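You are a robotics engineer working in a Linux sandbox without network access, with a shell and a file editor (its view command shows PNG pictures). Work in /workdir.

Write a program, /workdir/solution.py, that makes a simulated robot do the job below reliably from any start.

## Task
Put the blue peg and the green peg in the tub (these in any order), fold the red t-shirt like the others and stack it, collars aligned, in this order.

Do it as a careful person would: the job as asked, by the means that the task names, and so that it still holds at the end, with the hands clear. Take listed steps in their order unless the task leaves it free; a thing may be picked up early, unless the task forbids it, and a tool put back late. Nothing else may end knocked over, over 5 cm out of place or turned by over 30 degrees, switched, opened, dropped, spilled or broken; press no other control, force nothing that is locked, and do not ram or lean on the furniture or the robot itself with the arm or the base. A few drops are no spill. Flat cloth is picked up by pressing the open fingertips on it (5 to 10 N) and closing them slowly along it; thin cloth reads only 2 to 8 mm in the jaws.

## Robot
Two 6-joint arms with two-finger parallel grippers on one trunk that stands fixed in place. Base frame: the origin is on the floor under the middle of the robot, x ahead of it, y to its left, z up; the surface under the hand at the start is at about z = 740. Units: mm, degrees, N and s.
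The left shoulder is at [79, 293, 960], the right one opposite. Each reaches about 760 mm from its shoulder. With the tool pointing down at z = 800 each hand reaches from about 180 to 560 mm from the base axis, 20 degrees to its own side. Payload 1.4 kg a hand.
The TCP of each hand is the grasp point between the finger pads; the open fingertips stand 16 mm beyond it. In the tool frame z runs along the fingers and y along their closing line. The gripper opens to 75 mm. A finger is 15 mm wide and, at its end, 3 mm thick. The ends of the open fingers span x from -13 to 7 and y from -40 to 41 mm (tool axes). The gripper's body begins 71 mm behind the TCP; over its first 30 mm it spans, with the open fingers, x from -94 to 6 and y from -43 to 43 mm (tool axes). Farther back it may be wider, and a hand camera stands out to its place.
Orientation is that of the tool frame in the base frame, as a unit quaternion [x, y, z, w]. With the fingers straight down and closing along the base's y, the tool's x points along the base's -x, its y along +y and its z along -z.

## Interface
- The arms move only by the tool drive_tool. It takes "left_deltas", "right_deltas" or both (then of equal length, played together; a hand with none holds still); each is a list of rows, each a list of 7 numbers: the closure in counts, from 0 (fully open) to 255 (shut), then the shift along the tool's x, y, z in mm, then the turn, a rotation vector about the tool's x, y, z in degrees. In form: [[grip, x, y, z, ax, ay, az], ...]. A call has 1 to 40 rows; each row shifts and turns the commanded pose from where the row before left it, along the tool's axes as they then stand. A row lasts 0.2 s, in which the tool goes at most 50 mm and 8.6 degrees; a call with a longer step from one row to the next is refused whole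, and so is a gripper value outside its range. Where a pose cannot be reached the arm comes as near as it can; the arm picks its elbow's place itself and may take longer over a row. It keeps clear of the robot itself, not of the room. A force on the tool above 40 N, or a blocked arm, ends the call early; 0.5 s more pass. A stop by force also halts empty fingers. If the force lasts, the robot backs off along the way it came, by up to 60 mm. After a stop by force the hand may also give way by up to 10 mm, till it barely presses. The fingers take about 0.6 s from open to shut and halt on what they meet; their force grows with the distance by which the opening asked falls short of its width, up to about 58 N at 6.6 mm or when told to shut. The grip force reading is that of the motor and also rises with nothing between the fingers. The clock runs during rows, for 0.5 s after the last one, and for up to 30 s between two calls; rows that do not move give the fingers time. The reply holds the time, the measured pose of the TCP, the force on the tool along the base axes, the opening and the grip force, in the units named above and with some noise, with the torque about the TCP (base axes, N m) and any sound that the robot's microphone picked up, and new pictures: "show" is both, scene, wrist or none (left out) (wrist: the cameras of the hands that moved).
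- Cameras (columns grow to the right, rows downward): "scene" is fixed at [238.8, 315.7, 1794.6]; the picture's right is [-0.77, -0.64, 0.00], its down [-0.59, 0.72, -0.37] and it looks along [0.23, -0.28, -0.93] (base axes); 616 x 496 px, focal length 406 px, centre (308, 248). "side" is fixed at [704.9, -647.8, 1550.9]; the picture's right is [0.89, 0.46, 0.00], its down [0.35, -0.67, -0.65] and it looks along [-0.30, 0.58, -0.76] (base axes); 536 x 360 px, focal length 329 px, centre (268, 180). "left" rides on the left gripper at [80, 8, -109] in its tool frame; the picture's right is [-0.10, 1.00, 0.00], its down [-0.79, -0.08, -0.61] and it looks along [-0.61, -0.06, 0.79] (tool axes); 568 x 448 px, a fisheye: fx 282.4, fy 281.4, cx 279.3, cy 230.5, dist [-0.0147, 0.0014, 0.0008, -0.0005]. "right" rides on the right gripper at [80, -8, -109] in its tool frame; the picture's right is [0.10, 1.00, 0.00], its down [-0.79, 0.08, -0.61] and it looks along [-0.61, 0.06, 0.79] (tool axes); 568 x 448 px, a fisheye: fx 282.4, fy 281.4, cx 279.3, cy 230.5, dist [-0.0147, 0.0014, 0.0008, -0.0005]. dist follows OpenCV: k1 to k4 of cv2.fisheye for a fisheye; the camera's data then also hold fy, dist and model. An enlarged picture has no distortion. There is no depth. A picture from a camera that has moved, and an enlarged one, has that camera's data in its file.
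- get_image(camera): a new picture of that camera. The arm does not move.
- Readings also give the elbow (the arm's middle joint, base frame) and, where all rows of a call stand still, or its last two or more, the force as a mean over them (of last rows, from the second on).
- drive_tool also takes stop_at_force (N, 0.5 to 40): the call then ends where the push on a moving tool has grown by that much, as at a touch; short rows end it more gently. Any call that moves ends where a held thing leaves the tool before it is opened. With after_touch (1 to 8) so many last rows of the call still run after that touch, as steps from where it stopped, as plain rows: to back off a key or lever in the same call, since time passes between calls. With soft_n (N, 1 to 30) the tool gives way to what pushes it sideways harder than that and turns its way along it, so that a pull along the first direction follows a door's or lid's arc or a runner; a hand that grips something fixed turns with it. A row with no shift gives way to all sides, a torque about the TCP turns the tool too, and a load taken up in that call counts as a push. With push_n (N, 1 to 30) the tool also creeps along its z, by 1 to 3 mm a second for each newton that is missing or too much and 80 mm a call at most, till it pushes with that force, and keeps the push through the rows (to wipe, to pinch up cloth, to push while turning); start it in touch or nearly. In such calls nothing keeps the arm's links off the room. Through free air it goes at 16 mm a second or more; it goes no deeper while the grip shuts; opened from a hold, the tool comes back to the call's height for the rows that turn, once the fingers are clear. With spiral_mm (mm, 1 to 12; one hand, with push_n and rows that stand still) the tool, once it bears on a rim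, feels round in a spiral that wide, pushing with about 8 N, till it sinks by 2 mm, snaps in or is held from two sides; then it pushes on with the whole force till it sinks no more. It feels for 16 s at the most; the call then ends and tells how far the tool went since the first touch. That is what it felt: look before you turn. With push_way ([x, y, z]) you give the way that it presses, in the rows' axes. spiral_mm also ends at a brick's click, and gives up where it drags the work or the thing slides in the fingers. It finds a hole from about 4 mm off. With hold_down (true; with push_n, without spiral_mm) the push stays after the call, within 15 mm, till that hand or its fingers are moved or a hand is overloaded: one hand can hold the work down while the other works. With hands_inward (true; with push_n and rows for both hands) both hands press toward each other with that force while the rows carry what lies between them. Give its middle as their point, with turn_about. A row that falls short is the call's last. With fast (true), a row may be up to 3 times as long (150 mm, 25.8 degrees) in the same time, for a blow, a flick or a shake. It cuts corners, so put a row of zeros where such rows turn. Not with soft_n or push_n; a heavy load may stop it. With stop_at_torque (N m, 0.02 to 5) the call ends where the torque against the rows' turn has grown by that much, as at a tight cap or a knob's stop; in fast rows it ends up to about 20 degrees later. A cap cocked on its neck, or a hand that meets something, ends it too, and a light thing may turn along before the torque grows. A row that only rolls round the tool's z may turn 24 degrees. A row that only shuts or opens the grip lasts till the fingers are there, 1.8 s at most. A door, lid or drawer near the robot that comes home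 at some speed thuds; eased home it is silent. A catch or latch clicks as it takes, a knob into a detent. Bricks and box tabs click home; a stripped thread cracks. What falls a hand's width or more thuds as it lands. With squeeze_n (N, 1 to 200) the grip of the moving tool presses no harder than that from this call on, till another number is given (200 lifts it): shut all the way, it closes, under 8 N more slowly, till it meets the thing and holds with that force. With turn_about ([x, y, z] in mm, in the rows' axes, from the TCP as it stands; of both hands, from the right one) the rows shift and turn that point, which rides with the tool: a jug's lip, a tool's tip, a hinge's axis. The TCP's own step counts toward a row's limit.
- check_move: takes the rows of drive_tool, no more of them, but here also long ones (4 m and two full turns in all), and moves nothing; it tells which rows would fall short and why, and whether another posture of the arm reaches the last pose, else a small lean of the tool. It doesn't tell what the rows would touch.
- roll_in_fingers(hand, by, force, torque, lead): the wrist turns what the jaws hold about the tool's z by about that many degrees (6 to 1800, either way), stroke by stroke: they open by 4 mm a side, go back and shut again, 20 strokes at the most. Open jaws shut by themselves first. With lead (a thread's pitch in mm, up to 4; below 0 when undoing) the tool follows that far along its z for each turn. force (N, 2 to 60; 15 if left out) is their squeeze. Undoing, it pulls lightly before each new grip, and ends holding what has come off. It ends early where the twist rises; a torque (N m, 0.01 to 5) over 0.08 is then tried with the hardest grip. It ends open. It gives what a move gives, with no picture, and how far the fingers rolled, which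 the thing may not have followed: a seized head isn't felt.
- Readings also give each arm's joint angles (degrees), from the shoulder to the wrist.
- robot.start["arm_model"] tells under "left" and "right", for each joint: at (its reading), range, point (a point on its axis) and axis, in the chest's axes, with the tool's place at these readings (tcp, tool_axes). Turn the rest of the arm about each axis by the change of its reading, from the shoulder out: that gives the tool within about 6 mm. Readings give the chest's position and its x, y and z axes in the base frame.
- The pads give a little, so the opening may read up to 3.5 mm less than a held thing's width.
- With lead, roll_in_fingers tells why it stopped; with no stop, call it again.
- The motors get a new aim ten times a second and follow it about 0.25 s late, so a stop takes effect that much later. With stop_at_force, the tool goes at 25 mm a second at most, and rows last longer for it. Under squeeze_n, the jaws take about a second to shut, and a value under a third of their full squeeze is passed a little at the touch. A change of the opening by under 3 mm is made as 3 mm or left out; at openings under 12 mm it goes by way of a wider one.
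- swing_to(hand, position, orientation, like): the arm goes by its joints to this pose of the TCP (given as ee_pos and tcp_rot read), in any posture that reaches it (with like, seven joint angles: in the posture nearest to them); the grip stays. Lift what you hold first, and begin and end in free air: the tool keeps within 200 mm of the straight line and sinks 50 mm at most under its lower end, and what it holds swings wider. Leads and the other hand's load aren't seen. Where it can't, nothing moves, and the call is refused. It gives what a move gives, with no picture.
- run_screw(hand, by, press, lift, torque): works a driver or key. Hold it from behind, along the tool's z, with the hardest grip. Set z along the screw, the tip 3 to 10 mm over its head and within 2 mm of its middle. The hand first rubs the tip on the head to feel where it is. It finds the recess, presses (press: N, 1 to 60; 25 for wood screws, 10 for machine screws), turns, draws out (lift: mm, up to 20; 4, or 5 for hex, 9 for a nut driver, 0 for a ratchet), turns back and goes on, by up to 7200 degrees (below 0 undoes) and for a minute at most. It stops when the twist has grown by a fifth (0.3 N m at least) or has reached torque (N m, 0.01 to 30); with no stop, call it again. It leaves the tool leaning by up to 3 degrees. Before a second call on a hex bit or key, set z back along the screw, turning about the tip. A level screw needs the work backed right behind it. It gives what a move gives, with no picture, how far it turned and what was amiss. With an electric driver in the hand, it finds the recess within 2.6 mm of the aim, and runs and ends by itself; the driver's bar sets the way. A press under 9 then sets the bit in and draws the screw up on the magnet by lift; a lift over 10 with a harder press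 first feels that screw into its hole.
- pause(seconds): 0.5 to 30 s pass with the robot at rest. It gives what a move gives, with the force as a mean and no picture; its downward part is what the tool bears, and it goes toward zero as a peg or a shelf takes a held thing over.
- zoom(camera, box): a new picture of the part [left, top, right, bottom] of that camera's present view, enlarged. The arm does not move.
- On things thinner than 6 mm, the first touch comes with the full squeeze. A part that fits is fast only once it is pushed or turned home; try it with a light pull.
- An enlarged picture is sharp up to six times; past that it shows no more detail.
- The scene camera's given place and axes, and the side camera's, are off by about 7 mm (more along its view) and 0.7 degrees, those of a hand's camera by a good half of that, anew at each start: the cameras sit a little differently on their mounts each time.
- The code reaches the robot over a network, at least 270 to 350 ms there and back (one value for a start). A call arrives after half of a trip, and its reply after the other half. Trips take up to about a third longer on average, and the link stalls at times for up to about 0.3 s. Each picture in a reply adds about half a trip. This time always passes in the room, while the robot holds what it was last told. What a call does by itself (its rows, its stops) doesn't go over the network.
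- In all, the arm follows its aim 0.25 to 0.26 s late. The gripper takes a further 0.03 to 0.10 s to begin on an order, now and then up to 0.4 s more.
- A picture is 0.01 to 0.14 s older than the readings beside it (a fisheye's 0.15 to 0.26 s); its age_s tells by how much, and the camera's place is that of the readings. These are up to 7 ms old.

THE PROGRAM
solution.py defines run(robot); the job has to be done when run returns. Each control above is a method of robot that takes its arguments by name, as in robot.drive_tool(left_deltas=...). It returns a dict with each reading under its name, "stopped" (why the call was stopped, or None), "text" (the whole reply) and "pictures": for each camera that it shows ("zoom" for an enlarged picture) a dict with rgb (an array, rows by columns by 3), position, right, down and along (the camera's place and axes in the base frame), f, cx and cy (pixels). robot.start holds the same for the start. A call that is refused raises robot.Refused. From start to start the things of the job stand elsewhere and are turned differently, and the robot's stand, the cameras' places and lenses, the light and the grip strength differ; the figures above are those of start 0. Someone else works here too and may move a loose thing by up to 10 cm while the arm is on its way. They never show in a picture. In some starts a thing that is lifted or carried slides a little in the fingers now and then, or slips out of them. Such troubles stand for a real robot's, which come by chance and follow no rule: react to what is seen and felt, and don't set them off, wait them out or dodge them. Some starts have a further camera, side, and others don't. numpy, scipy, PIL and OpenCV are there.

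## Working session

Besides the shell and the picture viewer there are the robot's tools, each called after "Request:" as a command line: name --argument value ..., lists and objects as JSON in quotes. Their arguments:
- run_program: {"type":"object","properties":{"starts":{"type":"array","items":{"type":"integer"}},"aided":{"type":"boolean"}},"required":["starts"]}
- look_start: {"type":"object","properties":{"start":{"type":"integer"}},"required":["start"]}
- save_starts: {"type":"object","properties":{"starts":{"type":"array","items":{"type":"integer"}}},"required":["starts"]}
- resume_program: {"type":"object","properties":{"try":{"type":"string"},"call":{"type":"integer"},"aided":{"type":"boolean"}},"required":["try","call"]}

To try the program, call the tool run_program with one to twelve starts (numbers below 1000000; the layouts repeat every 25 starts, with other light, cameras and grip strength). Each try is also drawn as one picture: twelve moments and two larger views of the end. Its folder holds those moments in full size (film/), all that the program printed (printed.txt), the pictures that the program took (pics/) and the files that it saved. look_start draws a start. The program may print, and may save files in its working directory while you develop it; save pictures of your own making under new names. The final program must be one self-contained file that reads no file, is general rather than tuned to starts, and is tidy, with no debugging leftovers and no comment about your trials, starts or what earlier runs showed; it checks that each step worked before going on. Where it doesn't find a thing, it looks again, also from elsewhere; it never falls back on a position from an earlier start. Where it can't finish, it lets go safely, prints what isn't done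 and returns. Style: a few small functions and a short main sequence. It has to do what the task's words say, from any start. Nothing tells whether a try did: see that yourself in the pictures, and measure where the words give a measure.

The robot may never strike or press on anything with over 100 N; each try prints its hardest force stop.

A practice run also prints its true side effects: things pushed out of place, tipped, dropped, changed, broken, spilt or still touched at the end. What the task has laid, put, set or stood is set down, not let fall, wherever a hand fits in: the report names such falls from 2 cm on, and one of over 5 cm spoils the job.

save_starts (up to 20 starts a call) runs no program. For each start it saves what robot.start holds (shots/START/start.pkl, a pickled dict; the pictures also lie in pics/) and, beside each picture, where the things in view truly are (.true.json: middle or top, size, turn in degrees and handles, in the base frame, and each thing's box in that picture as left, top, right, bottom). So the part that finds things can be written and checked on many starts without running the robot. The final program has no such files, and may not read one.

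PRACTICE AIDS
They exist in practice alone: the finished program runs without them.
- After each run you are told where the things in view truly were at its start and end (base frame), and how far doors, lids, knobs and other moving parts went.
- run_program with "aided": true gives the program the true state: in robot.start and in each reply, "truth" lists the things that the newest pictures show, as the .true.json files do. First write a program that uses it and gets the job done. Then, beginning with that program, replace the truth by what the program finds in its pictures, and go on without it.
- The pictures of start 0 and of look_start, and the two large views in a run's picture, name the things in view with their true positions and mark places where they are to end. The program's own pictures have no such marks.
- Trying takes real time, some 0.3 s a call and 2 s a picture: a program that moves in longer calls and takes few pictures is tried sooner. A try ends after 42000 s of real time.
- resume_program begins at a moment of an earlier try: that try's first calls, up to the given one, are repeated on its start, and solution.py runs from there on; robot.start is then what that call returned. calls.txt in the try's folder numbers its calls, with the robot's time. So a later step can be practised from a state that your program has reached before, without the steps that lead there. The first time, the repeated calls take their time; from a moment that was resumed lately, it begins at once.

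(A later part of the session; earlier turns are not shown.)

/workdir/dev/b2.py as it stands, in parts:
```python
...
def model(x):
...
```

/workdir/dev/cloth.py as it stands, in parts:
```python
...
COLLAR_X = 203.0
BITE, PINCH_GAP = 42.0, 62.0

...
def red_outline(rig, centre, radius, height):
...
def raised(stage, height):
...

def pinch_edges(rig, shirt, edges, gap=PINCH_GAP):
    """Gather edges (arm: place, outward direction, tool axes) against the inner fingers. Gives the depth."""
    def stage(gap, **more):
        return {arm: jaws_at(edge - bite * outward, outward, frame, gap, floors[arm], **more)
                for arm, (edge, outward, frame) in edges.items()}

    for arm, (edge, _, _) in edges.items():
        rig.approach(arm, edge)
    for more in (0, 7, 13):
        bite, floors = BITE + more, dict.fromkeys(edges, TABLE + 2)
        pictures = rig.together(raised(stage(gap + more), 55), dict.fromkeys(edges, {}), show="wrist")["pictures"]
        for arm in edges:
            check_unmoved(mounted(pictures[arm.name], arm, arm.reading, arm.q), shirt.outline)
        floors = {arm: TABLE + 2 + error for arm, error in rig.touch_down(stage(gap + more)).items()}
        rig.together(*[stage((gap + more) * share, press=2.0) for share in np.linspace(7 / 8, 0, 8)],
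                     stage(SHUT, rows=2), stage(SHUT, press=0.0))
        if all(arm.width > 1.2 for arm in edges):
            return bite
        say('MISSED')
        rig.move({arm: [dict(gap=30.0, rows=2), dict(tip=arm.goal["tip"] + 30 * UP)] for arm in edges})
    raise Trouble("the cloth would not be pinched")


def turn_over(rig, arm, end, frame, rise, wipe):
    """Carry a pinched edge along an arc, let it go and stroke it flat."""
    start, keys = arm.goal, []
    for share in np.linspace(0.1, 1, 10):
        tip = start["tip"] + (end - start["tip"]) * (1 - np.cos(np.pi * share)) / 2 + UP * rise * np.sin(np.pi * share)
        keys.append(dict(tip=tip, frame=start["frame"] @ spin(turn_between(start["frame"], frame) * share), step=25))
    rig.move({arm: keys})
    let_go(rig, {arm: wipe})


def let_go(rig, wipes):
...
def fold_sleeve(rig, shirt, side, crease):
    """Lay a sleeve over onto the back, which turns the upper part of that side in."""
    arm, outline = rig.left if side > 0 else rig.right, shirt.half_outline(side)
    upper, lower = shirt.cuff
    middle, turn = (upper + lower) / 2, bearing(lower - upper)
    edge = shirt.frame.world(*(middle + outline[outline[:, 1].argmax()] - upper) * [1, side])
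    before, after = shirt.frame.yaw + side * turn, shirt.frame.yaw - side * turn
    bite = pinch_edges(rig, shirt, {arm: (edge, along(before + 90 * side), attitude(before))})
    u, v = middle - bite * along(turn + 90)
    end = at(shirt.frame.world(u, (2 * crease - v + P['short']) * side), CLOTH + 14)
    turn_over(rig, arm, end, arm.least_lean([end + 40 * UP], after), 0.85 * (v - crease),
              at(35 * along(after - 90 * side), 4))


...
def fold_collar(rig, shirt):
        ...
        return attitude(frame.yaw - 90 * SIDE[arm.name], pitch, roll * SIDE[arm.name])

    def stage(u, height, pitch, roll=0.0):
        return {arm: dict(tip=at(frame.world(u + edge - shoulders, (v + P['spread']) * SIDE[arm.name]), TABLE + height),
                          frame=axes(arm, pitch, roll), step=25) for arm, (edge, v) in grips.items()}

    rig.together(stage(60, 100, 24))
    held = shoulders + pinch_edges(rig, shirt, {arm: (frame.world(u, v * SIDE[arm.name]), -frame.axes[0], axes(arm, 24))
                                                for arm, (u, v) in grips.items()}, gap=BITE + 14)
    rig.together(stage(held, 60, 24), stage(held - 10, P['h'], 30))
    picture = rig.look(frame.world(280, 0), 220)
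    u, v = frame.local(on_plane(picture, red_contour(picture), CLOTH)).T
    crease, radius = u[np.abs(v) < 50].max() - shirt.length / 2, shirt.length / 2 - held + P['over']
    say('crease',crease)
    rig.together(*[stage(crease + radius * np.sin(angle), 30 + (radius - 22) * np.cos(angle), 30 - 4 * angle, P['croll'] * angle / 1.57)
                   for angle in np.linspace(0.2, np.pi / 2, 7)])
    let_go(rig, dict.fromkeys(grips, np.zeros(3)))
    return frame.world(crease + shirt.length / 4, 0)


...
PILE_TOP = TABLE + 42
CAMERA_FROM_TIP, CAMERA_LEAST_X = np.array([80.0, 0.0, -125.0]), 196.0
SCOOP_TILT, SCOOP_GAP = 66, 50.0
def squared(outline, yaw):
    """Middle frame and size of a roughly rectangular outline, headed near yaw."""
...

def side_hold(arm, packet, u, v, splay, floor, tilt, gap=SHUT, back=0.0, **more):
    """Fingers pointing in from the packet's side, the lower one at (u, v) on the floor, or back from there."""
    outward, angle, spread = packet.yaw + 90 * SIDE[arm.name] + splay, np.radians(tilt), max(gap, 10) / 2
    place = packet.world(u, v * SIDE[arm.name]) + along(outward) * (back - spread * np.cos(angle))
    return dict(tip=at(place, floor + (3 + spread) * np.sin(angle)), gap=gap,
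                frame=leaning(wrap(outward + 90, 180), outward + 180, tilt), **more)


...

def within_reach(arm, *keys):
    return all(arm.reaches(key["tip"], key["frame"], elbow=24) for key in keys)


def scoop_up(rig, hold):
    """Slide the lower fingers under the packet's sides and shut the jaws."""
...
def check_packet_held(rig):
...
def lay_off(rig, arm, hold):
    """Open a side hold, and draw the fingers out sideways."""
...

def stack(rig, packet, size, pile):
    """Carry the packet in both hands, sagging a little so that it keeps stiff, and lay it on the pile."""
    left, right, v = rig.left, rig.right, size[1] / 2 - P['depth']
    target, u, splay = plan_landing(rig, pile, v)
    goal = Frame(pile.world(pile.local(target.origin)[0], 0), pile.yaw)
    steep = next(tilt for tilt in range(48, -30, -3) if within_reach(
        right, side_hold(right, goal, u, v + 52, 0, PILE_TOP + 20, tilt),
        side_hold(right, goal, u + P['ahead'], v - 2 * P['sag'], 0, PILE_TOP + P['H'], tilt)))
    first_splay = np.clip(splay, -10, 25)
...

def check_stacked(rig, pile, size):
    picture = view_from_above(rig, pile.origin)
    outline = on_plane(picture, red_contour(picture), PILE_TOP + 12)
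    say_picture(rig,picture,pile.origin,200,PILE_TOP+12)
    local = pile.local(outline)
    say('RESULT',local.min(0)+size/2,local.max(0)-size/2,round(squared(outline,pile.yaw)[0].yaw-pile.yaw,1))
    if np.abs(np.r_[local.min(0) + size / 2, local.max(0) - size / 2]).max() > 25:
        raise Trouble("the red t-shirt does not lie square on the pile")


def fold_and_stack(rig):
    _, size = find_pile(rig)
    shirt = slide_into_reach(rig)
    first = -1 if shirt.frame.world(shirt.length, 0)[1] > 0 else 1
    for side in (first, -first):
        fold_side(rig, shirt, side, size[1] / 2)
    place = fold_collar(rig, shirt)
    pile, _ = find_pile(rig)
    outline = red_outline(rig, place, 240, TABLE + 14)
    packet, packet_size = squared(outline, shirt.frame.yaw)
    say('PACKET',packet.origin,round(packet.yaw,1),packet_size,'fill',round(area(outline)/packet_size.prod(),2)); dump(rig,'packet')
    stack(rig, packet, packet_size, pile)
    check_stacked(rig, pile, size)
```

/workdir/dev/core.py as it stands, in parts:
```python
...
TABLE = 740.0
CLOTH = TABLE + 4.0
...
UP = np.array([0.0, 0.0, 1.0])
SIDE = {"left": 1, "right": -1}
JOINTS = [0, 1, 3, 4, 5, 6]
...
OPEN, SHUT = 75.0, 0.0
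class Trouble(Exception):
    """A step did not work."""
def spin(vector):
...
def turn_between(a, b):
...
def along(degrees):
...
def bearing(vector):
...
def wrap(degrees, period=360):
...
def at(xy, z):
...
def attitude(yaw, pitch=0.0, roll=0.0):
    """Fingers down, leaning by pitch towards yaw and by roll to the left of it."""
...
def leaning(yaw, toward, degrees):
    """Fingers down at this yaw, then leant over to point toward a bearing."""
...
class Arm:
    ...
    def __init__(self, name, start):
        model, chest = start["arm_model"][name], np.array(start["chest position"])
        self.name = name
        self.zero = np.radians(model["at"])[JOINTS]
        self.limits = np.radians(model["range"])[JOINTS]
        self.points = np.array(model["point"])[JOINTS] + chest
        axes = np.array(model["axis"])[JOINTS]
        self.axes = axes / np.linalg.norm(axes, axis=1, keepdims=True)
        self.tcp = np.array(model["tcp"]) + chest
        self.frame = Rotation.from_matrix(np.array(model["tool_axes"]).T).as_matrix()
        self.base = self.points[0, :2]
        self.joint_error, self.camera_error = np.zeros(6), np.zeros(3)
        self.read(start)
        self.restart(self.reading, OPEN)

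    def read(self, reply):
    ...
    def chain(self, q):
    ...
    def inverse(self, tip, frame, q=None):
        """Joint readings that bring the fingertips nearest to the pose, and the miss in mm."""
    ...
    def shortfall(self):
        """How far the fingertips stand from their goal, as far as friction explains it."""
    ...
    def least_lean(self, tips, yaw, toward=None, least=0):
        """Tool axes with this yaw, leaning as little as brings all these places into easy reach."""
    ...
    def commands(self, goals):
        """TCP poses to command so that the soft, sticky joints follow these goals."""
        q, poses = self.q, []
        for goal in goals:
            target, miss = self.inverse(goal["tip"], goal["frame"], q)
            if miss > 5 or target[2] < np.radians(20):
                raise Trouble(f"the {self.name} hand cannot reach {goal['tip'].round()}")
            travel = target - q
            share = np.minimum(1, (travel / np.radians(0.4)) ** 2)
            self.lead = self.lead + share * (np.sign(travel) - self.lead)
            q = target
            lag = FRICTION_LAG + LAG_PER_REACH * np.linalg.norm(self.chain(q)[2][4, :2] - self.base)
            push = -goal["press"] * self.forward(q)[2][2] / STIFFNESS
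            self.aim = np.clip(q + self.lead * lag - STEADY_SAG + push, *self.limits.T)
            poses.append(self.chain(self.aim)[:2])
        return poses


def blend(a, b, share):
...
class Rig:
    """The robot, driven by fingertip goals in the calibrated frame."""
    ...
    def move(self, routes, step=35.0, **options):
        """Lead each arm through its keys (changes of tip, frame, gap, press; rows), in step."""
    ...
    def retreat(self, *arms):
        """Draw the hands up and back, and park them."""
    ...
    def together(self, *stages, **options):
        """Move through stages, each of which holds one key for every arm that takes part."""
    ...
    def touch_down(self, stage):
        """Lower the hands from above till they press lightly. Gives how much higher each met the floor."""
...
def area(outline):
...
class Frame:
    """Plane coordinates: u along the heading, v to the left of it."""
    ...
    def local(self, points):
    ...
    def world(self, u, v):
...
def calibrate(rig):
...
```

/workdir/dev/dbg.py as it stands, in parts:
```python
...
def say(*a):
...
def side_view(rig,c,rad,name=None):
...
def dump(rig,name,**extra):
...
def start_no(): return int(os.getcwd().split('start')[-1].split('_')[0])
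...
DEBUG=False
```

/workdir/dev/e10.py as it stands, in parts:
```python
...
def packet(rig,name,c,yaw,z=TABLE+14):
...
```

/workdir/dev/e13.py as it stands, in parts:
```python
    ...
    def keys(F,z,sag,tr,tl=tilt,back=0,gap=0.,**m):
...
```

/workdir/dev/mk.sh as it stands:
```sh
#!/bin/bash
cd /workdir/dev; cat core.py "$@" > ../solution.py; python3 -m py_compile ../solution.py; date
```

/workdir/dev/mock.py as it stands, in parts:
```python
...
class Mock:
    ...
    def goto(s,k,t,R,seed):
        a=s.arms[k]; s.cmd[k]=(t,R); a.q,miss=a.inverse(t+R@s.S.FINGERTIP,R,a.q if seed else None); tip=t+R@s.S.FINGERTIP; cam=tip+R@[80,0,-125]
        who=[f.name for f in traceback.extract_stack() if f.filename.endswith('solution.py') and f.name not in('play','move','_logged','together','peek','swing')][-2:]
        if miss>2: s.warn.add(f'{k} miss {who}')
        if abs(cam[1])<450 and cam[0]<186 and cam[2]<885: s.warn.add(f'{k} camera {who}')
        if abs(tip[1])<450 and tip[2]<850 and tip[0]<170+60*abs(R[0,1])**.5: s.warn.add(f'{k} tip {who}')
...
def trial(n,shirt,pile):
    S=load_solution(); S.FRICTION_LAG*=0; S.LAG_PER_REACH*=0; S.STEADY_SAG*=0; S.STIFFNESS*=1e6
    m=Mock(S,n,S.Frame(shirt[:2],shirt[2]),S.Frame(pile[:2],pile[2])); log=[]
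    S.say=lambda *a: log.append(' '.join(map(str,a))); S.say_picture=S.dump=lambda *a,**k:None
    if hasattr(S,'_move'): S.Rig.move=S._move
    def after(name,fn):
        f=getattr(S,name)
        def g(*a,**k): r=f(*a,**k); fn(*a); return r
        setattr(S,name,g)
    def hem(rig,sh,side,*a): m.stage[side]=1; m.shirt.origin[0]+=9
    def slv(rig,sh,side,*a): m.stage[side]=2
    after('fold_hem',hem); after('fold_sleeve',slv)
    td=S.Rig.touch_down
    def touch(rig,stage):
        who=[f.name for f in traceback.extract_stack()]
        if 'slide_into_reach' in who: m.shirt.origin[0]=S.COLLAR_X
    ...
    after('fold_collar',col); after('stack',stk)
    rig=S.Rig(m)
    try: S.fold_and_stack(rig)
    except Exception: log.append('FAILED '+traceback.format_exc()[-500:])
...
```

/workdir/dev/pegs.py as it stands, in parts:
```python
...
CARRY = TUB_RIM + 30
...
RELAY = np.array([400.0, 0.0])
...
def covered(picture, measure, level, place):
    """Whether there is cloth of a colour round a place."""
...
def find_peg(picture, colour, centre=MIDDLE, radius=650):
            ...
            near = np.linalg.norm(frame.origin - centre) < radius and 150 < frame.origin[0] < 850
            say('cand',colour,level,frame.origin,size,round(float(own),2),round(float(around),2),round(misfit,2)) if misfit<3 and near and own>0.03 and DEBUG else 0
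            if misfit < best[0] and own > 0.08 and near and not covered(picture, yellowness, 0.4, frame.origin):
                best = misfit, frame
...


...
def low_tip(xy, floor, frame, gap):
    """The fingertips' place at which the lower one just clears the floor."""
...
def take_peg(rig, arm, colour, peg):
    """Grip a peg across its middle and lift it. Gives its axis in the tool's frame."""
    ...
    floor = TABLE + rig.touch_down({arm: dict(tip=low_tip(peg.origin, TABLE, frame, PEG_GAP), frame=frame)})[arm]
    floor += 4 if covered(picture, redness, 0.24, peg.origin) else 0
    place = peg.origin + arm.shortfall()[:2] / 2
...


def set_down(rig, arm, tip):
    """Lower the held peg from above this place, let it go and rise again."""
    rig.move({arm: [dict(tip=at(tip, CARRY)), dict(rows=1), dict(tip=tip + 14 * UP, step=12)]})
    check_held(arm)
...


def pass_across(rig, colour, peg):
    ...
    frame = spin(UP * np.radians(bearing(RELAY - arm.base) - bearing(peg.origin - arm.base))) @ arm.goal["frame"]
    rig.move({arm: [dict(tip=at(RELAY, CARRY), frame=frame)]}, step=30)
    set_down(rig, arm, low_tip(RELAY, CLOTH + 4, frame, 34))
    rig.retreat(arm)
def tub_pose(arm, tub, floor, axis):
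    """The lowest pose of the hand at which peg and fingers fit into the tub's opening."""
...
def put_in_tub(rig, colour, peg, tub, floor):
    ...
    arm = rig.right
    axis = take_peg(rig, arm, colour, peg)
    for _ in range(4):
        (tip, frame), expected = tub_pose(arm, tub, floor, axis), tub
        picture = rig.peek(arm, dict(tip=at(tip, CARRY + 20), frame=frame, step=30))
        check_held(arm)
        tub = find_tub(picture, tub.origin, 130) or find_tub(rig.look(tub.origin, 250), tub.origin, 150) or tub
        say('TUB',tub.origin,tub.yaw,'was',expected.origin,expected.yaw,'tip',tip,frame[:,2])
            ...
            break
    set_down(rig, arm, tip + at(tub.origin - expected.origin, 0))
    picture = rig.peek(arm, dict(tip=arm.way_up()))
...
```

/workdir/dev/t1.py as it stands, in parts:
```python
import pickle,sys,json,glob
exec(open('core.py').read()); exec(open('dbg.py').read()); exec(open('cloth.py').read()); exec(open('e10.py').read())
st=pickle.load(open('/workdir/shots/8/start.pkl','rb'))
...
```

View /workdir/m0.png

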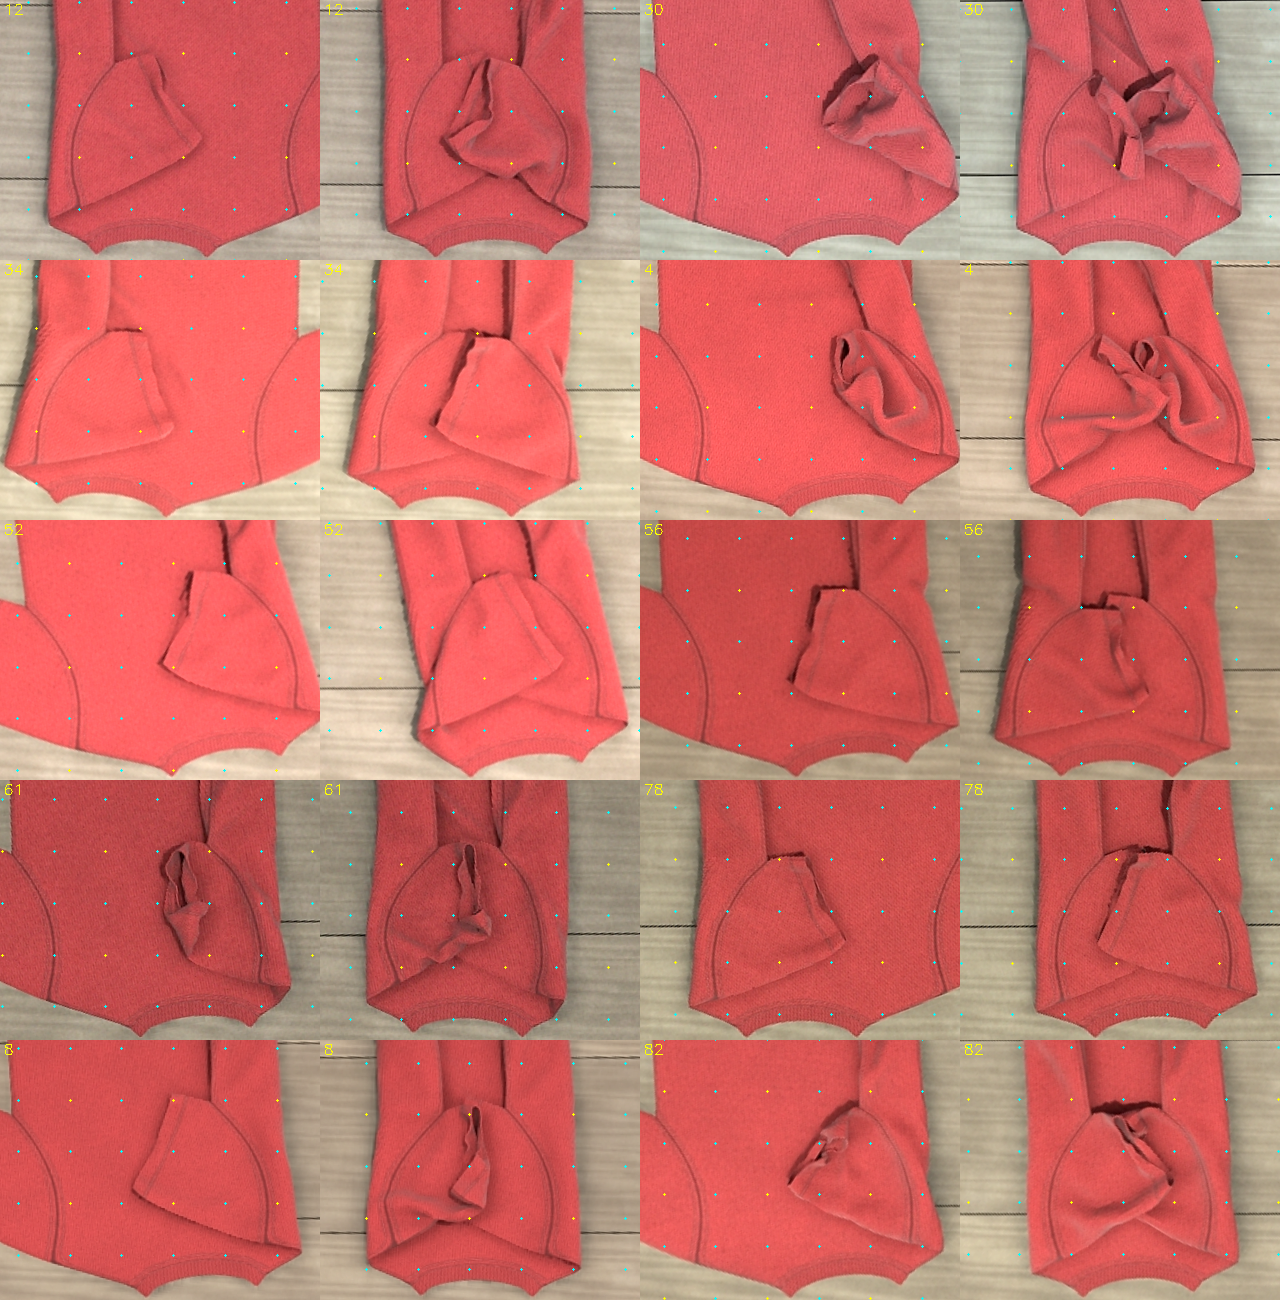

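```bash
cd /workdir/dev; python3 - <<'E'
def sub(s,a,b,n=1):
    assert s.count(a)>=1,a
    return s.replace(a,b)
s=open('core.py').read()
s=sub(s,'''        self.limits = np.radians(model["range"])[JOINTS]
''','''        self.limits = np.radians(model["range"])[JOINTS]
        self.limits[2, 0] = np.radians(18)
''')
s=sub(s,'''if miss > 5 or target[2] < np.radians(20):''','''if miss > 16:''')
open('core.py','w').write(s)

s=open('pegs.py').read()
s=sub(s,'''            say('cand',colour,level,frame.origin,size,round(float(own),2),round(float(around),2),round(misfit,2)) if misfit<3 and near and own>0.03 and DEBUG else 0\n''','')
s=sub(s,"covered(picture, yellowness, 0.4, frame.origin)","covered(picture, yellowness, 0.28, frame.origin)")
s=sub(s,"floor += 4 if covered","floor += 8 if covered")
s=sub(s,'''    axis = take_peg(rig, arm, colour, peg)
    for _ in range(4):
        (tip, frame), expected = tub_pose(arm, tub, floor, axis), tub
        picture''','''    axis = take_peg(rig, arm, colour, peg)
    heading = bearing(tub.origin - arm.base)
    rig.move({arm: [dict(tip=at(arm.base + 400 * along(heading), CARRY + 30), frame=attitude(heading))]}, step=30)
    for _ in range(4):
        (tip, frame), expected = tub_pose(arm, tub, floor, axis), tub
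        picture''')
s=sub(s,'''    set_down(rig, arm, tip + at(tub.origin - expected.origin, 0))''','''    set_down(rig, arm, *tub_pose(arm, tub, floor, axis))''')
s=sub(s,'''def set_down(rig, arm, tip):''','''def set_down(rig, arm, tip, frame):''')
s=sub(s,'''[dict(tip=at(tip, CARRY)), dict(rows=1), dict(tip=tip + 14 * UP, step=12)]''','''[dict(tip=at(tip, CARRY), frame=frame, step=30), dict(rows=1), dict(tip=tip + 14 * UP, step=12)]''')
s=sub(s,'''    rig.move({arm: [dict(tip=at(RELAY, CARRY), frame=frame)]}, step=30)
    set_down(rig, arm, low_tip(RELAY, CLOTH + 4, frame, 34))''','''    set_down(rig, arm, low_tip(RELAY, CLOTH + 4, frame, 34), frame)''')
open('pegs.py','w').write(s)

s=open('cloth.py').read()
s=sub(s,'''def pinch_edges(rig, shirt, edges, gap=PINCH_GAP):''','''def pinch_edges(rig, shirt, edges, depth=BITE, spare=20):''')
s=sub(s,'''        bite, floors = BITE + more, dict.fromkeys(edges, TABLE + 2)
        pictures = rig.together(raised(stage(gap + more), 55)''','''        bite, gap, floors = depth + more, depth + more + spare, dict.fromkeys(edges, TABLE + 2)
        pictures = rig.together(raised(stage(gap), 55)''')
s=sub(s,'rig.touch_down(stage(gap + more))','rig.touch_down(stage(gap))')
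s=sub(s,'stage((gap + more) * share','stage(gap * share')
s=sub(s,'BITE, PINCH_GAP = 42.0, 62.0','BITE = 42.0')
s=sub(s,'middle, turn = (upper + lower) / 2, bearing(lower - upper)',"middle, turn = upper + P['share'] * (lower - upper), bearing(lower - upper)")
s=sub(s,'attitude(before))})',"attitude(before))}, P['sbite'])")
s=sub(s,'''    turn_over(rig, arm, end, arm.least_lean([end + 40 * UP], after), 0.85 * (v - crease),
              at(35 * along(after - 90 * side), 4))''','''    trailing = spin(at(along(after), 0) * np.radians(P['sroll'] * side))
    turn_over(rig, arm, end, trailing @ arm.least_lean([end + 40 * UP], after), 0.85 * (v - crease),
              at(P['swipe'] * along(after - 90 * side), 4))''')
s=sub(s,"for arm, (u, v) in grips.items()}, gap=BITE + 14)","for arm, (u, v) in grips.items()}, P['cbite'], 14)")
a=s.index("    rig.together(*[stage(crease + radius * np.sin(angle)"); b=s.index("    return frame.world(crease + shirt.length / 4, 0)")
s=s[:a]+'''    way = []
    for angle in np.linspace(0.2, np.pi / 2, 7):
        slack = 1 - P['slack'] * np.sin(2 * angle)
        way.append(stage(crease + slack * radius * np.sin(angle), 30 + slack * (radius - 22) * np.cos(angle),
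                         30 - 4 * angle, P['croll'] * angle / 1.57))
    rig.together(*way[:4],show='wrist'); side_view(rig,frame.world(150,0),200)
    rig.together(*way[4:],show='wrist')
    let_go(rig, dict.fromkeys(grips, at(P['cwipe'] * frame.axes[0], 0)))
'''+s[b:]
a=s.index("def side_hold"); b=s.index("def within_reach")
s=s[:a]+'''def side_hold(arm, packet, u, v, splay, floor, tilt, gap=SHUT, back=0.0, rear=0.0, **more):
    """Fingers pointing in from the packet's side, the lower one at (u, v) on the floor, or back from there."""
    outward, angle, spread = packet.yaw + 90 * SIDE[arm.name] + splay, np.radians(tilt), max(gap, 10) / 2
    place = packet.world(u, v * SIDE[arm.name]) + along(outward) * (back - spread * np.cos(angle))
    frame = spin(at(packet.axes[1], 0) * np.radians(rear)) @ leaning(wrap(outward + 90, 180), outward + 180, tilt)
    return dict(tip=at(place, floor + (3 + spread) * np.sin(angle)), gap=gap, frame=frame, **more)


def plan_landing(rig, pile, v):
    """The best hold, and the place nearest to the pile, at which the left hand can lay the packet."""
    arm = rig.left

    def cost(choice):
        return np.sum(((np.array(choice) - [P['g'], 3, 0, 0]) / [6, 8, 16, 25]) ** 2)

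    for u, ahead, aside, splay in sorted(product(range(P['g'] - 10, 125, 5), range(-7, 30, 5), range(0, 90, 8),
                                                 range(-30, 50, 10)), key=cost):
        target = Frame(pile.world(ahead, aside), pile.yaw)
        low, high = (side_hold(arm, target, u, v, splay, PILE_TOP + height, P['ltilt'], rear=rear)
                     for height, rear in ((8, 0), (45, P['rear'])))
        if within_reach(arm, high, low):
            tcp, axes = arm.chain(arm.inverse(low["tip"], low["frame"])[0])[:2]
            if (tcp + axes @ HAND_CAMERA)[0] > CAMERA_LEAST_X:
                say('PLAN',u,ahead,aside,splay)
                return target, u, splay
    raise Trouble("the left hand cannot reach the pile")


'''+s[b:]
s=sub(s,"CAMERA_FROM_TIP, CAMERA_LEAST_X = np.array([80.0, 0.0, -125.0]), 196.0","HAND_CAMERA, CAMERA_LEAST_X = np.array([80.0, 0.0, -109.0]), 190.0")
a=s.index("def stack("); b=s.index("def check_stacked")
s=s[:a]+'''def stack(rig, packet, width, pile):
    """Carry the packet in both hands, sagging a little so that it keeps stiff, and lay it on the pile."""
    left, right, v = rig.left, rig.right, width / 2 - P['depth']
    target, u, splay = plan_landing(rig, pile, v)
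    goal = Frame(pile.world(pile.local(target.origin)[0], 0), pile.yaw)
    steep = next(tilt for tilt in range(48, -30, -3) if within_reach(
        right, side_hold(right, goal, u, v + 52, 0, PILE_TOP + 20, tilt),
        side_hold(right, goal, u + P['ahead'], v - 2 * P['sag'], 0, PILE_TOP + P['H'], tilt, rear=P['rear'])))
    first_splay = np.clip(splay, -20, 25)

    def stage(frame, floor, sag, share=1.0, **more):
        return {left: side_hold(left, frame, u, v, first_splay + (splay - first_splay) * share, floor,
                                SCOOP_TILT + (P['ltilt'] - SCOOP_TILT) * share, **more),
                right: side_hold(right, frame, u, v - 2 * sag, 0, floor, 55 + (steep - 55) * share, **more)}

    high, rear = PILE_TOP + P['H'], P['rear']
    overs = (Frame(target.world(ahead, aside), target.yaw)
             for aside, ahead in product(range(0, 150, 10), range(P['ahead'], -1, -10)))
    over = next((frame for frame in overs if within_reach(left, stage(frame, high, 0, rear=rear)[left])), target)
    say('steep',steep,'over',target.local(over.origin))
    scoop_up(rig, lambda arm, *more, **named: side_hold(arm, packet, u, v, first_splay * (arm is left), *more, **named))
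    way = [stage(Frame(packet.world(0, -P['sag']), packet.yaw), TABLE + 100, P['sag'], 0, rear=rear, step=12)]
    for share in (0.25, 0.5, 0.75, 1):
        frame = Frame(packet.origin + (over.origin - packet.origin) * share, packet.yaw + (over.yaw - packet.yaw) * share)
        way.append(stage(frame, high, P['sag'], share, rear=rear, step=25))
    rig.together(*way, show='wrist'); side_view(rig,pile.world(110,0),220)
    check_packet_held(rig)
    rig.together(stage(target, PILE_TOP + 45, P['sag'], rear=rear, step=10),
                 stage(target, PILE_TOP + 22, P['sag'] / 3, rear=rear / 2, step=6), show='wrist')
    errors = {arm: arm.shortfall()[2] for arm in (left, right)}
    rig.together({arm: stage(target, PILE_TOP + 8 + errors[arm], P['loose'], step=6)[arm] for arm in errors}, show='wrist')
    for arm, frame in ((left, target), (right, goal)):
        lay_off(rig, arm, lambda **more: stage(frame, PILE_TOP + 8 + errors[arm], P['loose'], **more)[arm])
    rig.retreat(left, right)


def find_packet(rig, place, yaw):
    """Frame at the middle of the folded shirt's crease, and its width where it is to be held."""
    outline = red_outline(rig, place, 240, TABLE + 14)
    box, size = squared(outline, yaw)
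    u, v = box.local(outline).T
    crease = np.percentile(u[(u < 0) & (np.abs(v) < 60)], 30)
    beside = np.abs(u - crease - 90) < 45
    left, right = np.median(v[beside & (v > 0)]), np.median(v[beside & (v < 0)])
    say('PACKET',box.origin,round(box.yaw,1),size,'fill',round(area(outline)/size.prod(),2),'sides',round(left),round(right)); dump(rig,'packet')
    return Frame(box.world(crease, (left + right) / 2), box.yaw), left - right


'''+s[b:]
a=s.index("    outline = red_outline(rig, place, 240, TABLE + 14)\n    packet, packet_size")
s=s[:a]+'''    packet, width = find_packet(rig, place, shirt.frame.yaw)
    stack(rig, packet, width, Frame(pile.world(-size[0] / 2, P['side']), pile.yaw))
    check_stacked(rig, pile, size)
'''
open('cloth.py','w').write(s)
E
cat > e15.py <<'E'

P=dict(spress=3.,back=75,more=-5,wipe=45,wdir=90,wrise=10,rise=55,short=-10,margin=13,spread=6,h=275,over=26,croll=-10,
       depth=37,ltilt=74,H=100,sag=13,ahead=0,loose=1,side=-8,g=90,rear=0,share=0.3,sbite=32,swipe=50,sroll=0,cbite=42,slack=0.15,cwipe=0)
SB=dict(); SC=dict(sbite=42,swipe=55); SD=dict(sroll=30,swipe=40,share=.35)
VARIANTS={0:{**SB,'slack':.28,'cwipe':25,'g':90,'rear':20,'ahead':20},
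 1:{**SC,'slack':.15,'cbite':32,'g':90},
 2:{**SD,'slack':.28,'cbite':32,'g':80},
 3:{**SB,'slack':.15,'cwipe':25,'g':80,'ahead':20},
 4:{**SC,'slack':.28,'g':100,'rear':20},
 5:{**SD,'slack':.15,'cbite':32,'cwipe':25,'g':90,'sag':4},
 7:{**SB,'slack':.28,'cbite':32,'g':90,'sag':20},
 8:{**SC,'slack':.15,'cwipe':25,'g':100,'rear':20,'sag':4},
 9:{**SD,'slack':.28,'cwipe':25,'g':90,'rear':20},
 10:{**SB,'slack':.15,'cbite':32,'g':80,'rear':20,'ahead':20,'sag':20},
 11:{**SC,'slack':.28,'cbite':32,'cwipe':25,'g':90,'ahead':20},
 6:{**SD,'slack':.15,'g':90}}
def experiment(robot):
    rig=Rig(robot); P.update(VARIANTS[start_no()%25]); say(VARIANTS[start_no()%25])
    say('fit',calibrate(rig)); dump(rig,'cal')
    try: fold_and_stack(rig)
    finally: side_view(rig,[320,-410],220)
E
python3 - <<'E'
s=open('/workdir/dev/mock.py').read()
s=s.replace("S.say_picture=S.dump=lambda","S.say_picture=S.dump=S.side_view=lambda").replace("    rig=S.Rig(m)\n","    rig=S.Rig(m); S.P.update(S.VARIANTS.get(n,{}) if isinstance(getattr(S,'VARIANTS',0),dict) else {})\n").replace("cam[0]<186 and cam[2]<885","cam[0]<184 and cam[2]<885")
open('/workdir/dev/mock.py','w').write(s)
E
./mk.sh dbg.py pegs.py cloth.py e15.py; time python3 mock.py 'PLAN|FAILED|steep'
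```

```text
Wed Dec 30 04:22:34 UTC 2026
== 0 
   PLAN 90 3 0 0
   steep 6 over [20. -0.]
== 1 
   PLAN 90 3 0 -10
   steep 36 over [0. 0.]
trouble: the right hand cannot reach [344. -23. 823.]
trouble: the right hand cannot reach [344. -23. 823.]
trouble: the right hand cannot reach [344. -23. 823.]
trouble: the right hand cannot reach [344. -23. 823.]
trouble: the right hand cannot reach [344. -23. 823.]
== 2 
   FAILED Traceback (most recent call last):
  File "/workdir/dev/mock.py", line 76, in trial
    try: S.fold_and_stack(rig)
         ~~~~~~~~~~~~~~~~^^^^^
  File "/workdir/solution.py", line 1184, in fold_and_stack
    fold_side(rig, shirt, side, size[1] / 2)
    ~~~~~~~~~^^^^^^^^^^^^^^^^^^^^^^^^^^^^^^^
  File "/workdir/solution.py", line 971, in fold_side
    raise Trouble("a side of the red t-shirt is not folded in")
sol.Trouble: a side of the red t-shirt is not folded in

== 3 
   PLAN 80 3 0 0
   steep 24 over [20.  0.]
trouble: the right hand cannot reach [341. 157. 762.]
trouble: the right hand cannot reach [341. 157. 762.]
trouble: the right hand cannot reach [341. 157. 762.]
trouble: the right hand cannot reach [341. 157. 762.]
trouble: the right hand cannot reach [341. 157. 762.]
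== 4 
   FAILED Traceback (most recent call last):
  File "/workdir/dev/mock.py", line 76, in trial
    try: S.fold_and_stack(rig)
         ~~~~~~~~~~~~~~~~^^^^^
  File "/workdir/solution.py", line 1184, in fold_and_stack
    fold_side(rig, shirt, side, size[1] / 2)
    ~~~~~~~~~^^^^^^^^^^^^^^^^^^^^^^^^^^^^^^^
  File "/workdir/solution.py", line 971, in fold_side
    raise Trouble("a side of the red t-shirt is not folded in")
sol.Trouble: a side of the red t-shirt is not folded in

trouble: the right hand cannot reach [372.   3. 843.]
trouble: the right hand cannot reach [372.   3. 843.]
trouble: the right hand cannot reach [372.   3. 843.]
trouble: the right hand cannot reach [372.   3. 843.]
trouble: the right hand cannot reach [372.   3. 843.]
== 5 
   FAILED Traceback (most recent call last):
  File "/workdir/dev/mock.py", line 76, in trial
    try: S.fold_and_stack(rig)
         ~~~~~~~~~~~~~~~~^^^^^
  File "/workdir/solution.py", line 1184, in fold_and_stack
    fold_side(rig, shirt, side, size[1] / 2)
    ~~~~~~~~~^^^^^^^^^^^^^^^^^^^^^^^^^^^^^^^
  File "/workdir/solution.py", line 971, in fold_side
    raise Trouble("a side of the red t-shirt is not folded in")
sol.Trouble: a side of the red t-shirt is not folded in

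trouble: the right hand cannot reach [355. -27. 844.]
trouble: the right hand cannot reach [355. -27. 844.]
trouble: the right hand cannot reach [355. -27. 844.]
trouble: the right hand cannot reach [355. -27. 844.]
trouble: the right hand cannot reach [355. -27. 844.]
== 6 
   FAILED Traceback (most recent call last):
  File "/workdir/dev/mock.py", line 76, in trial
    try: S.fold_and_stack(rig)
         ~~~~~~~~~~~~~~~~^^^^^
  File "/workdir/solution.py", line 1184, in fold_and_stack
    fold_side(rig, shirt, side, size[1] / 2)
    ~~~~~~~~~^^^^^^^^^^^^^^^^^^^^^^^^^^^^^^^
  File "/workdir/solution.py", line 971, in fold_side
    raise Trouble("a side of the red t-shirt is not folded in")
sol.Trouble: a side of the red t-shirt is not folded in

== 7 
   PLAN 90 3 0 0
   steep 39 over [0. 0.]
== 8 
   PLAN 100 8 0 -10
   steep 9 over [0. 0.]
trouble: the right hand cannot reach [349. -19. 839.]
trouble: the right hand cannot reach [349. -19. 839.]
trouble: the right hand cannot reach [349. -19. 839.]
trouble: the right hand cannot reach [349. -19. 839.]
trouble: the right hand cannot reach [349. -19. 839.]
== 9 
   FAILED Traceback (most recent call last):
  File "/workdir/dev/mock.py", line 76, in trial
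    try: S.fold_and_stack(rig)
         ~~~~~~~~~~~~~~~~^^^^^
  File "/workdir/solution.py", line 1184, in fold_and_stack
    fold_side(rig, shirt, side, size[1] / 2)
    ~~~~~~~~~^^^^^^^^^^^^^^^^^^^^^^^^^^^^^^^
  File "/workdir/solution.py", line 971, in fold_side
    raise Trouble("a side of the red t-shirt is not folded in")
sol.Trouble: a side of the red t-shirt is not folded in

== 10 
   PLAN 80 3 0 0
   steep 6 over [20.  0.]
== 11 
   PLAN 90 3 0 0
   steep 30 over [20.  0.]
trouble: the left hand cannot reach [ 359. -145.  762.]
trouble: the left hand cannot reach [ 359. -145.  762.]
trouble: the left hand cannot reach [ 359. -145.  762.]
trouble: the left hand cannot reach [ 359. -145.  762.]
trouble: the left hand cannot reach [ 359. -145.  762.]
== 12 
   FAILED Traceback (most recent call last):
  File "/workdir/dev/mock.py", line 76, in trial
    try: S.fold_and_stack(rig)
         ~~~~~~~~~~~~~~~~^^^^^
  File "/workdir/solution.py", line 1184, in fold_and_stack
    fold_side(rig, shirt, side, size[1] / 2)
    ~~~~~~~~~^^^^^^^^^^^^^^^^^^^^^^^^^^^^^^^
  File "/workdir/solution.py", line 971, in fold_side
    raise Trouble("a side of the red t-shirt is not folded in")
sol.Trouble: a side of the red t-shirt is not folded in

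real	0m19.642s
user	0m19.306s
sys	0m0.465s
```

```bash
cd /workdir/dev; python3 - <<'E'
def sub(s,a,b,n=1):
    assert s.count(a)>=1,a
    return s.replace(a,b)
s=open('cloth.py').read()
s=sub(s,'''    trailing = spin(at(along(after), 0) * np.radians(P['sroll'] * side))
    turn_over(rig, arm, end, trailing @ arm''','''    turn_over(rig, arm, end, arm''')
s=sub(s,'''    steep = next(tilt for tilt in range(48, -30, -3) if within_reach(
        right, side_hold(right, goal, u, v + 52, 0, PILE_TOP + 20, tilt),
        side_hold(right, goal, u + P['ahead'], v - 2 * P['sag'], 0, PILE_TOP + P['H'], tilt, rear=P['rear'])))
''','''    steep, reared = (next(tilt for tilt in range(48, -30, -3) if within_reach(
        right, side_hold(right, goal, u, v + 52, 0, PILE_TOP + 20, tilt),
        side_hold(right, goal, u + P['ahead'], v - 2 * P['sag'], 0, PILE_TOP + P['H'], tilt, rear=rear))) for rear in (0, P['rear']))
''')
s=sub(s,"floor, 55 + (steep - 55) * share, **more)","floor, 55 + (steep + (reared - steep) * more.get('rear',0) / 20 - 55) * share, **more)")
s=sub(s,"say('steep',steep,","say('steep',steep,reared,")
open('cloth.py','w').write(s)
s=open('e15.py').read()
s=sub(s,"SD=dict(sroll=30,swipe=40,share=.35)","SD=dict(sbite=30,swipe=45,share=.5)")
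open('e15.py','w').write(s)
E
./mk.sh dbg.py pegs.py cloth.py e15.py; time python3 mock.py 'PLAN|FAILED|steep' | uniq | cut -c1-150
```

```text
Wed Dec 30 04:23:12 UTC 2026
== 0 
   PLAN 90 3 0 0
   steep 33 6 over [20. -0.]
== 1 
   PLAN 90 3 0 -10
   steep 36 36 over [0. 0.]
== 2 
   PLAN 80 3 0 -10
   steep 39 39 over [0. 0.]
== 3 
   PLAN 80 3 0 0
   steep 24 24 over [20.  0.]
trouble: the right hand cannot reach [341. 157. 762.]
== 4 
   FAILED Traceback (most recent call last):
  File "/workdir/dev/mock.py", line 76, in trial
    try: S.fold_and_stack(rig)
         ~~~~~~~~~~~~~~~~^^^^^
  File "/workdir/solution.py", line 1183, in fold_and_stack
    fold_side(rig, shirt, side, size[1] / 2)
    ~~~~~~~~~^^^^^^^^^^^^^^^^^^^^^^^^^^^^^^^
  File "/workdir/solution.py", line 970, in fold_side
    raise Trouble("a side of the red t-shirt is not folded in")
sol.Trouble: a side of the red t-shirt is not folded in

trouble: the right hand cannot reach [361. 137. 760.]
== 5 
   FAILED Traceback (most recent call last):
  File "/workdir/dev/mock.py", line 76, in trial
    try: S.fold_and_stack(rig)
         ~~~~~~~~~~~~~~~~^^^^^
  File "/workdir/solution.py", line 1183, in fold_and_stack
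    fold_side(rig, shirt, side, size[1] / 2)
    ~~~~~~~~~^^^^^^^^^^^^^^^^^^^^^^^^^^^^^^^
  File "/workdir/solution.py", line 970, in fold_side
    raise Trouble("a side of the red t-shirt is not folded in")
sol.Trouble: a side of the red t-shirt is not folded in

== 6 
   PLAN 90 3 0 40
   steep 39 39 over [0. 0.]
== 7 
   PLAN 90 3 0 0
   steep 39 39 over [0. 0.]
== 8 
   PLAN 100 8 0 -10
   steep 24 9 over [0. 0.]
== 9 
   PLAN 90 3 0 10
   steep 30 12 over [0. 0.]
== 10 
   PLAN 80 3 0 0
   steep 30 6 over [20.  0.]
== 11 
   PLAN 90 3 0 0
   steep 30 30 over [20.  0.]
trouble: the left hand cannot reach [ 359. -145.  762.]
== 12 
   FAILED Traceback (most recent call last):
  File "/workdir/dev/mock.py", line 76, in trial
    try: S.fold_and_stack(rig)
         ~~~~~~~~~~~~~~~~^^^^^
  File "/workdir/solution.py", line 1183, in fold_and_stack
    fold_side(rig, shirt, side, size[1] / 2)
    ~~~~~~~~~^^^^^^^^^^^^^^^^^^^^^^^^^^^^^^^
  File "/workdir/solution.py", line 970, in fold_side
    raise Trouble("a side of the red t-shirt is not folded in")
sol.Trouble: a side of the red t-shirt is not folded in

real	0m23.098s
user	0m22.930s
sys	0m0.480s
```

```bash
cd /workdir/dev; python3 - <<'E'
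def sub(s,a,b,n=1):
    assert s.count(a)>=1,a
    return s.replace(a,b)
s=open('cloth.py').read()
s=sub(s,'''    turn_over(rig, arm, end, arm.least_lean([end + 40 * UP], after), 0.85 * (v - crease),
              at(P['swipe'] * along(after - 90 * side), 4))''','''    wipe = at(P['swipe'] * along(after - 90 * side), 4)
    turn_over(rig, arm, end, arm.least_lean([end + 40 * UP, end + wipe], after), 0.85 * (v - crease), wipe)''')
open('cloth.py','w').write(s)
E
./mk.sh dbg.py pegs.py cloth.py e15.py; time python3 mock.py 'PLAN|FAILED|steep' 4 5 12 | uniq | cut -c1-150
```

```text
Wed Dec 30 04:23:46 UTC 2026
trouble: the right hand cannot reach [315. 108. 798.]
== 4 
   FAILED Traceback (most recent call last):
  File "/workdir/dev/mock.py", line 76, in trial
    try: S.fold_and_stack(rig)
         ~~~~~~~~~~~~~~~~^^^^^
  File "/workdir/solution.py", line 1183, in fold_and_stack
    fold_side(rig, shirt, side, size[1] / 2)
    ~~~~~~~~~^^^^^^^^^^^^^^^^^^^^^^^^^^^^^^^
  File "/workdir/solution.py", line 970, in fold_side
    raise Trouble("a side of the red t-shirt is not folded in")
sol.Trouble: a side of the red t-shirt is not folded in

trouble: the right hand cannot reach [350. 117. 798.]
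== 5 
   FAILED Traceback (most recent call last):
  File "/workdir/dev/mock.py", line 76, in trial
    try: S.fold_and_stack(rig)
         ~~~~~~~~~~~~~~~~^^^^^
  File "/workdir/solution.py", line 1183, in fold_and_stack
    fold_side(rig, shirt, side, size[1] / 2)
    ~~~~~~~~~^^^^^^^^^^^^^^^^^^^^^^^^^^^^^^^
  File "/workdir/solution.py", line 970, in fold_side
    raise Trouble("a side of the red t-shirt is not folded in")
sol.Trouble: a side of the red t-shirt is not folded in

trouble: the left hand cannot reach [ 332. -103.  798.]
== 12 
   FAILED Traceback (most recent call last):
  File "/workdir/dev/mock.py", line 76, in trial
    try: S.fold_and_stack(rig)
         ~~~~~~~~~~~~~~~~^^^^^
  File "/workdir/solution.py", line 1183, in fold_and_stack
    fold_side(rig, shirt, side, size[1] / 2)
    ~~~~~~~~~^^^^^^^^^^^^^^^^^^^^^^^^^^^^^^^
  File "/workdir/solution.py", line 970, in fold_side
    raise Trouble("a side of the red t-shirt is not folded in")
sol.Trouble: a side of the red t-shirt is not folded in

real	0m6.271s
user	0m6.362s
sys	0m0.117s
```

```bash
cd /workdir/dev; python3 - <<'E'
def sub(s,a,b,n=1):
    assert s.count(a)>=1,a
    return s.replace(a,b)
s=open('cloth.py').read()
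s=sub(s,'''    turn_over(rig, arm, end, arm.least_lean([end + 40 * UP, end + wipe], after), 0.85 * (v - crease), wipe)''','''    last = arm.least_lean([end + 70 * UP, end + wipe], after, bearing(end[:2] - arm.base))
    turn_over(rig, arm, end, last, 0.85 * (v - crease), wipe)''')
s=sub(s,'''        tip = start["tip"] + (end - start["tip"]) * (1 - np.cos(np.pi * share)) / 2 + UP * rise * np.sin(np.pi * share)
        keys.append(dict(tip=tip, frame=start["frame"] @ spin(turn_between(start["frame"], frame) * share), step=25))''','''        key = blend(start, dict(start, tip=end, frame=frame), (1 - np.cos(np.pi * share)) / 2)
        keys.append(dict(key, tip=key["tip"] + UP * rise * np.sin(np.pi * share), step=25))''')
open('cloth.py','w').write(s)
E
./mk.sh dbg.py pegs.py cloth.py e15.py; time python3 mock.py 'FAILED' | uniq | cut -c1-150
```

```text
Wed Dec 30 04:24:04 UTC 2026
== 0 
== 1 
== 2 
== 3 
== 4 
== 5 
== 6 
== 7 
== 8 
== 9 
== 10 
== 11 
== 12 
real	0m41.874s
user	0m41.712s
sys	0m0.474s
```

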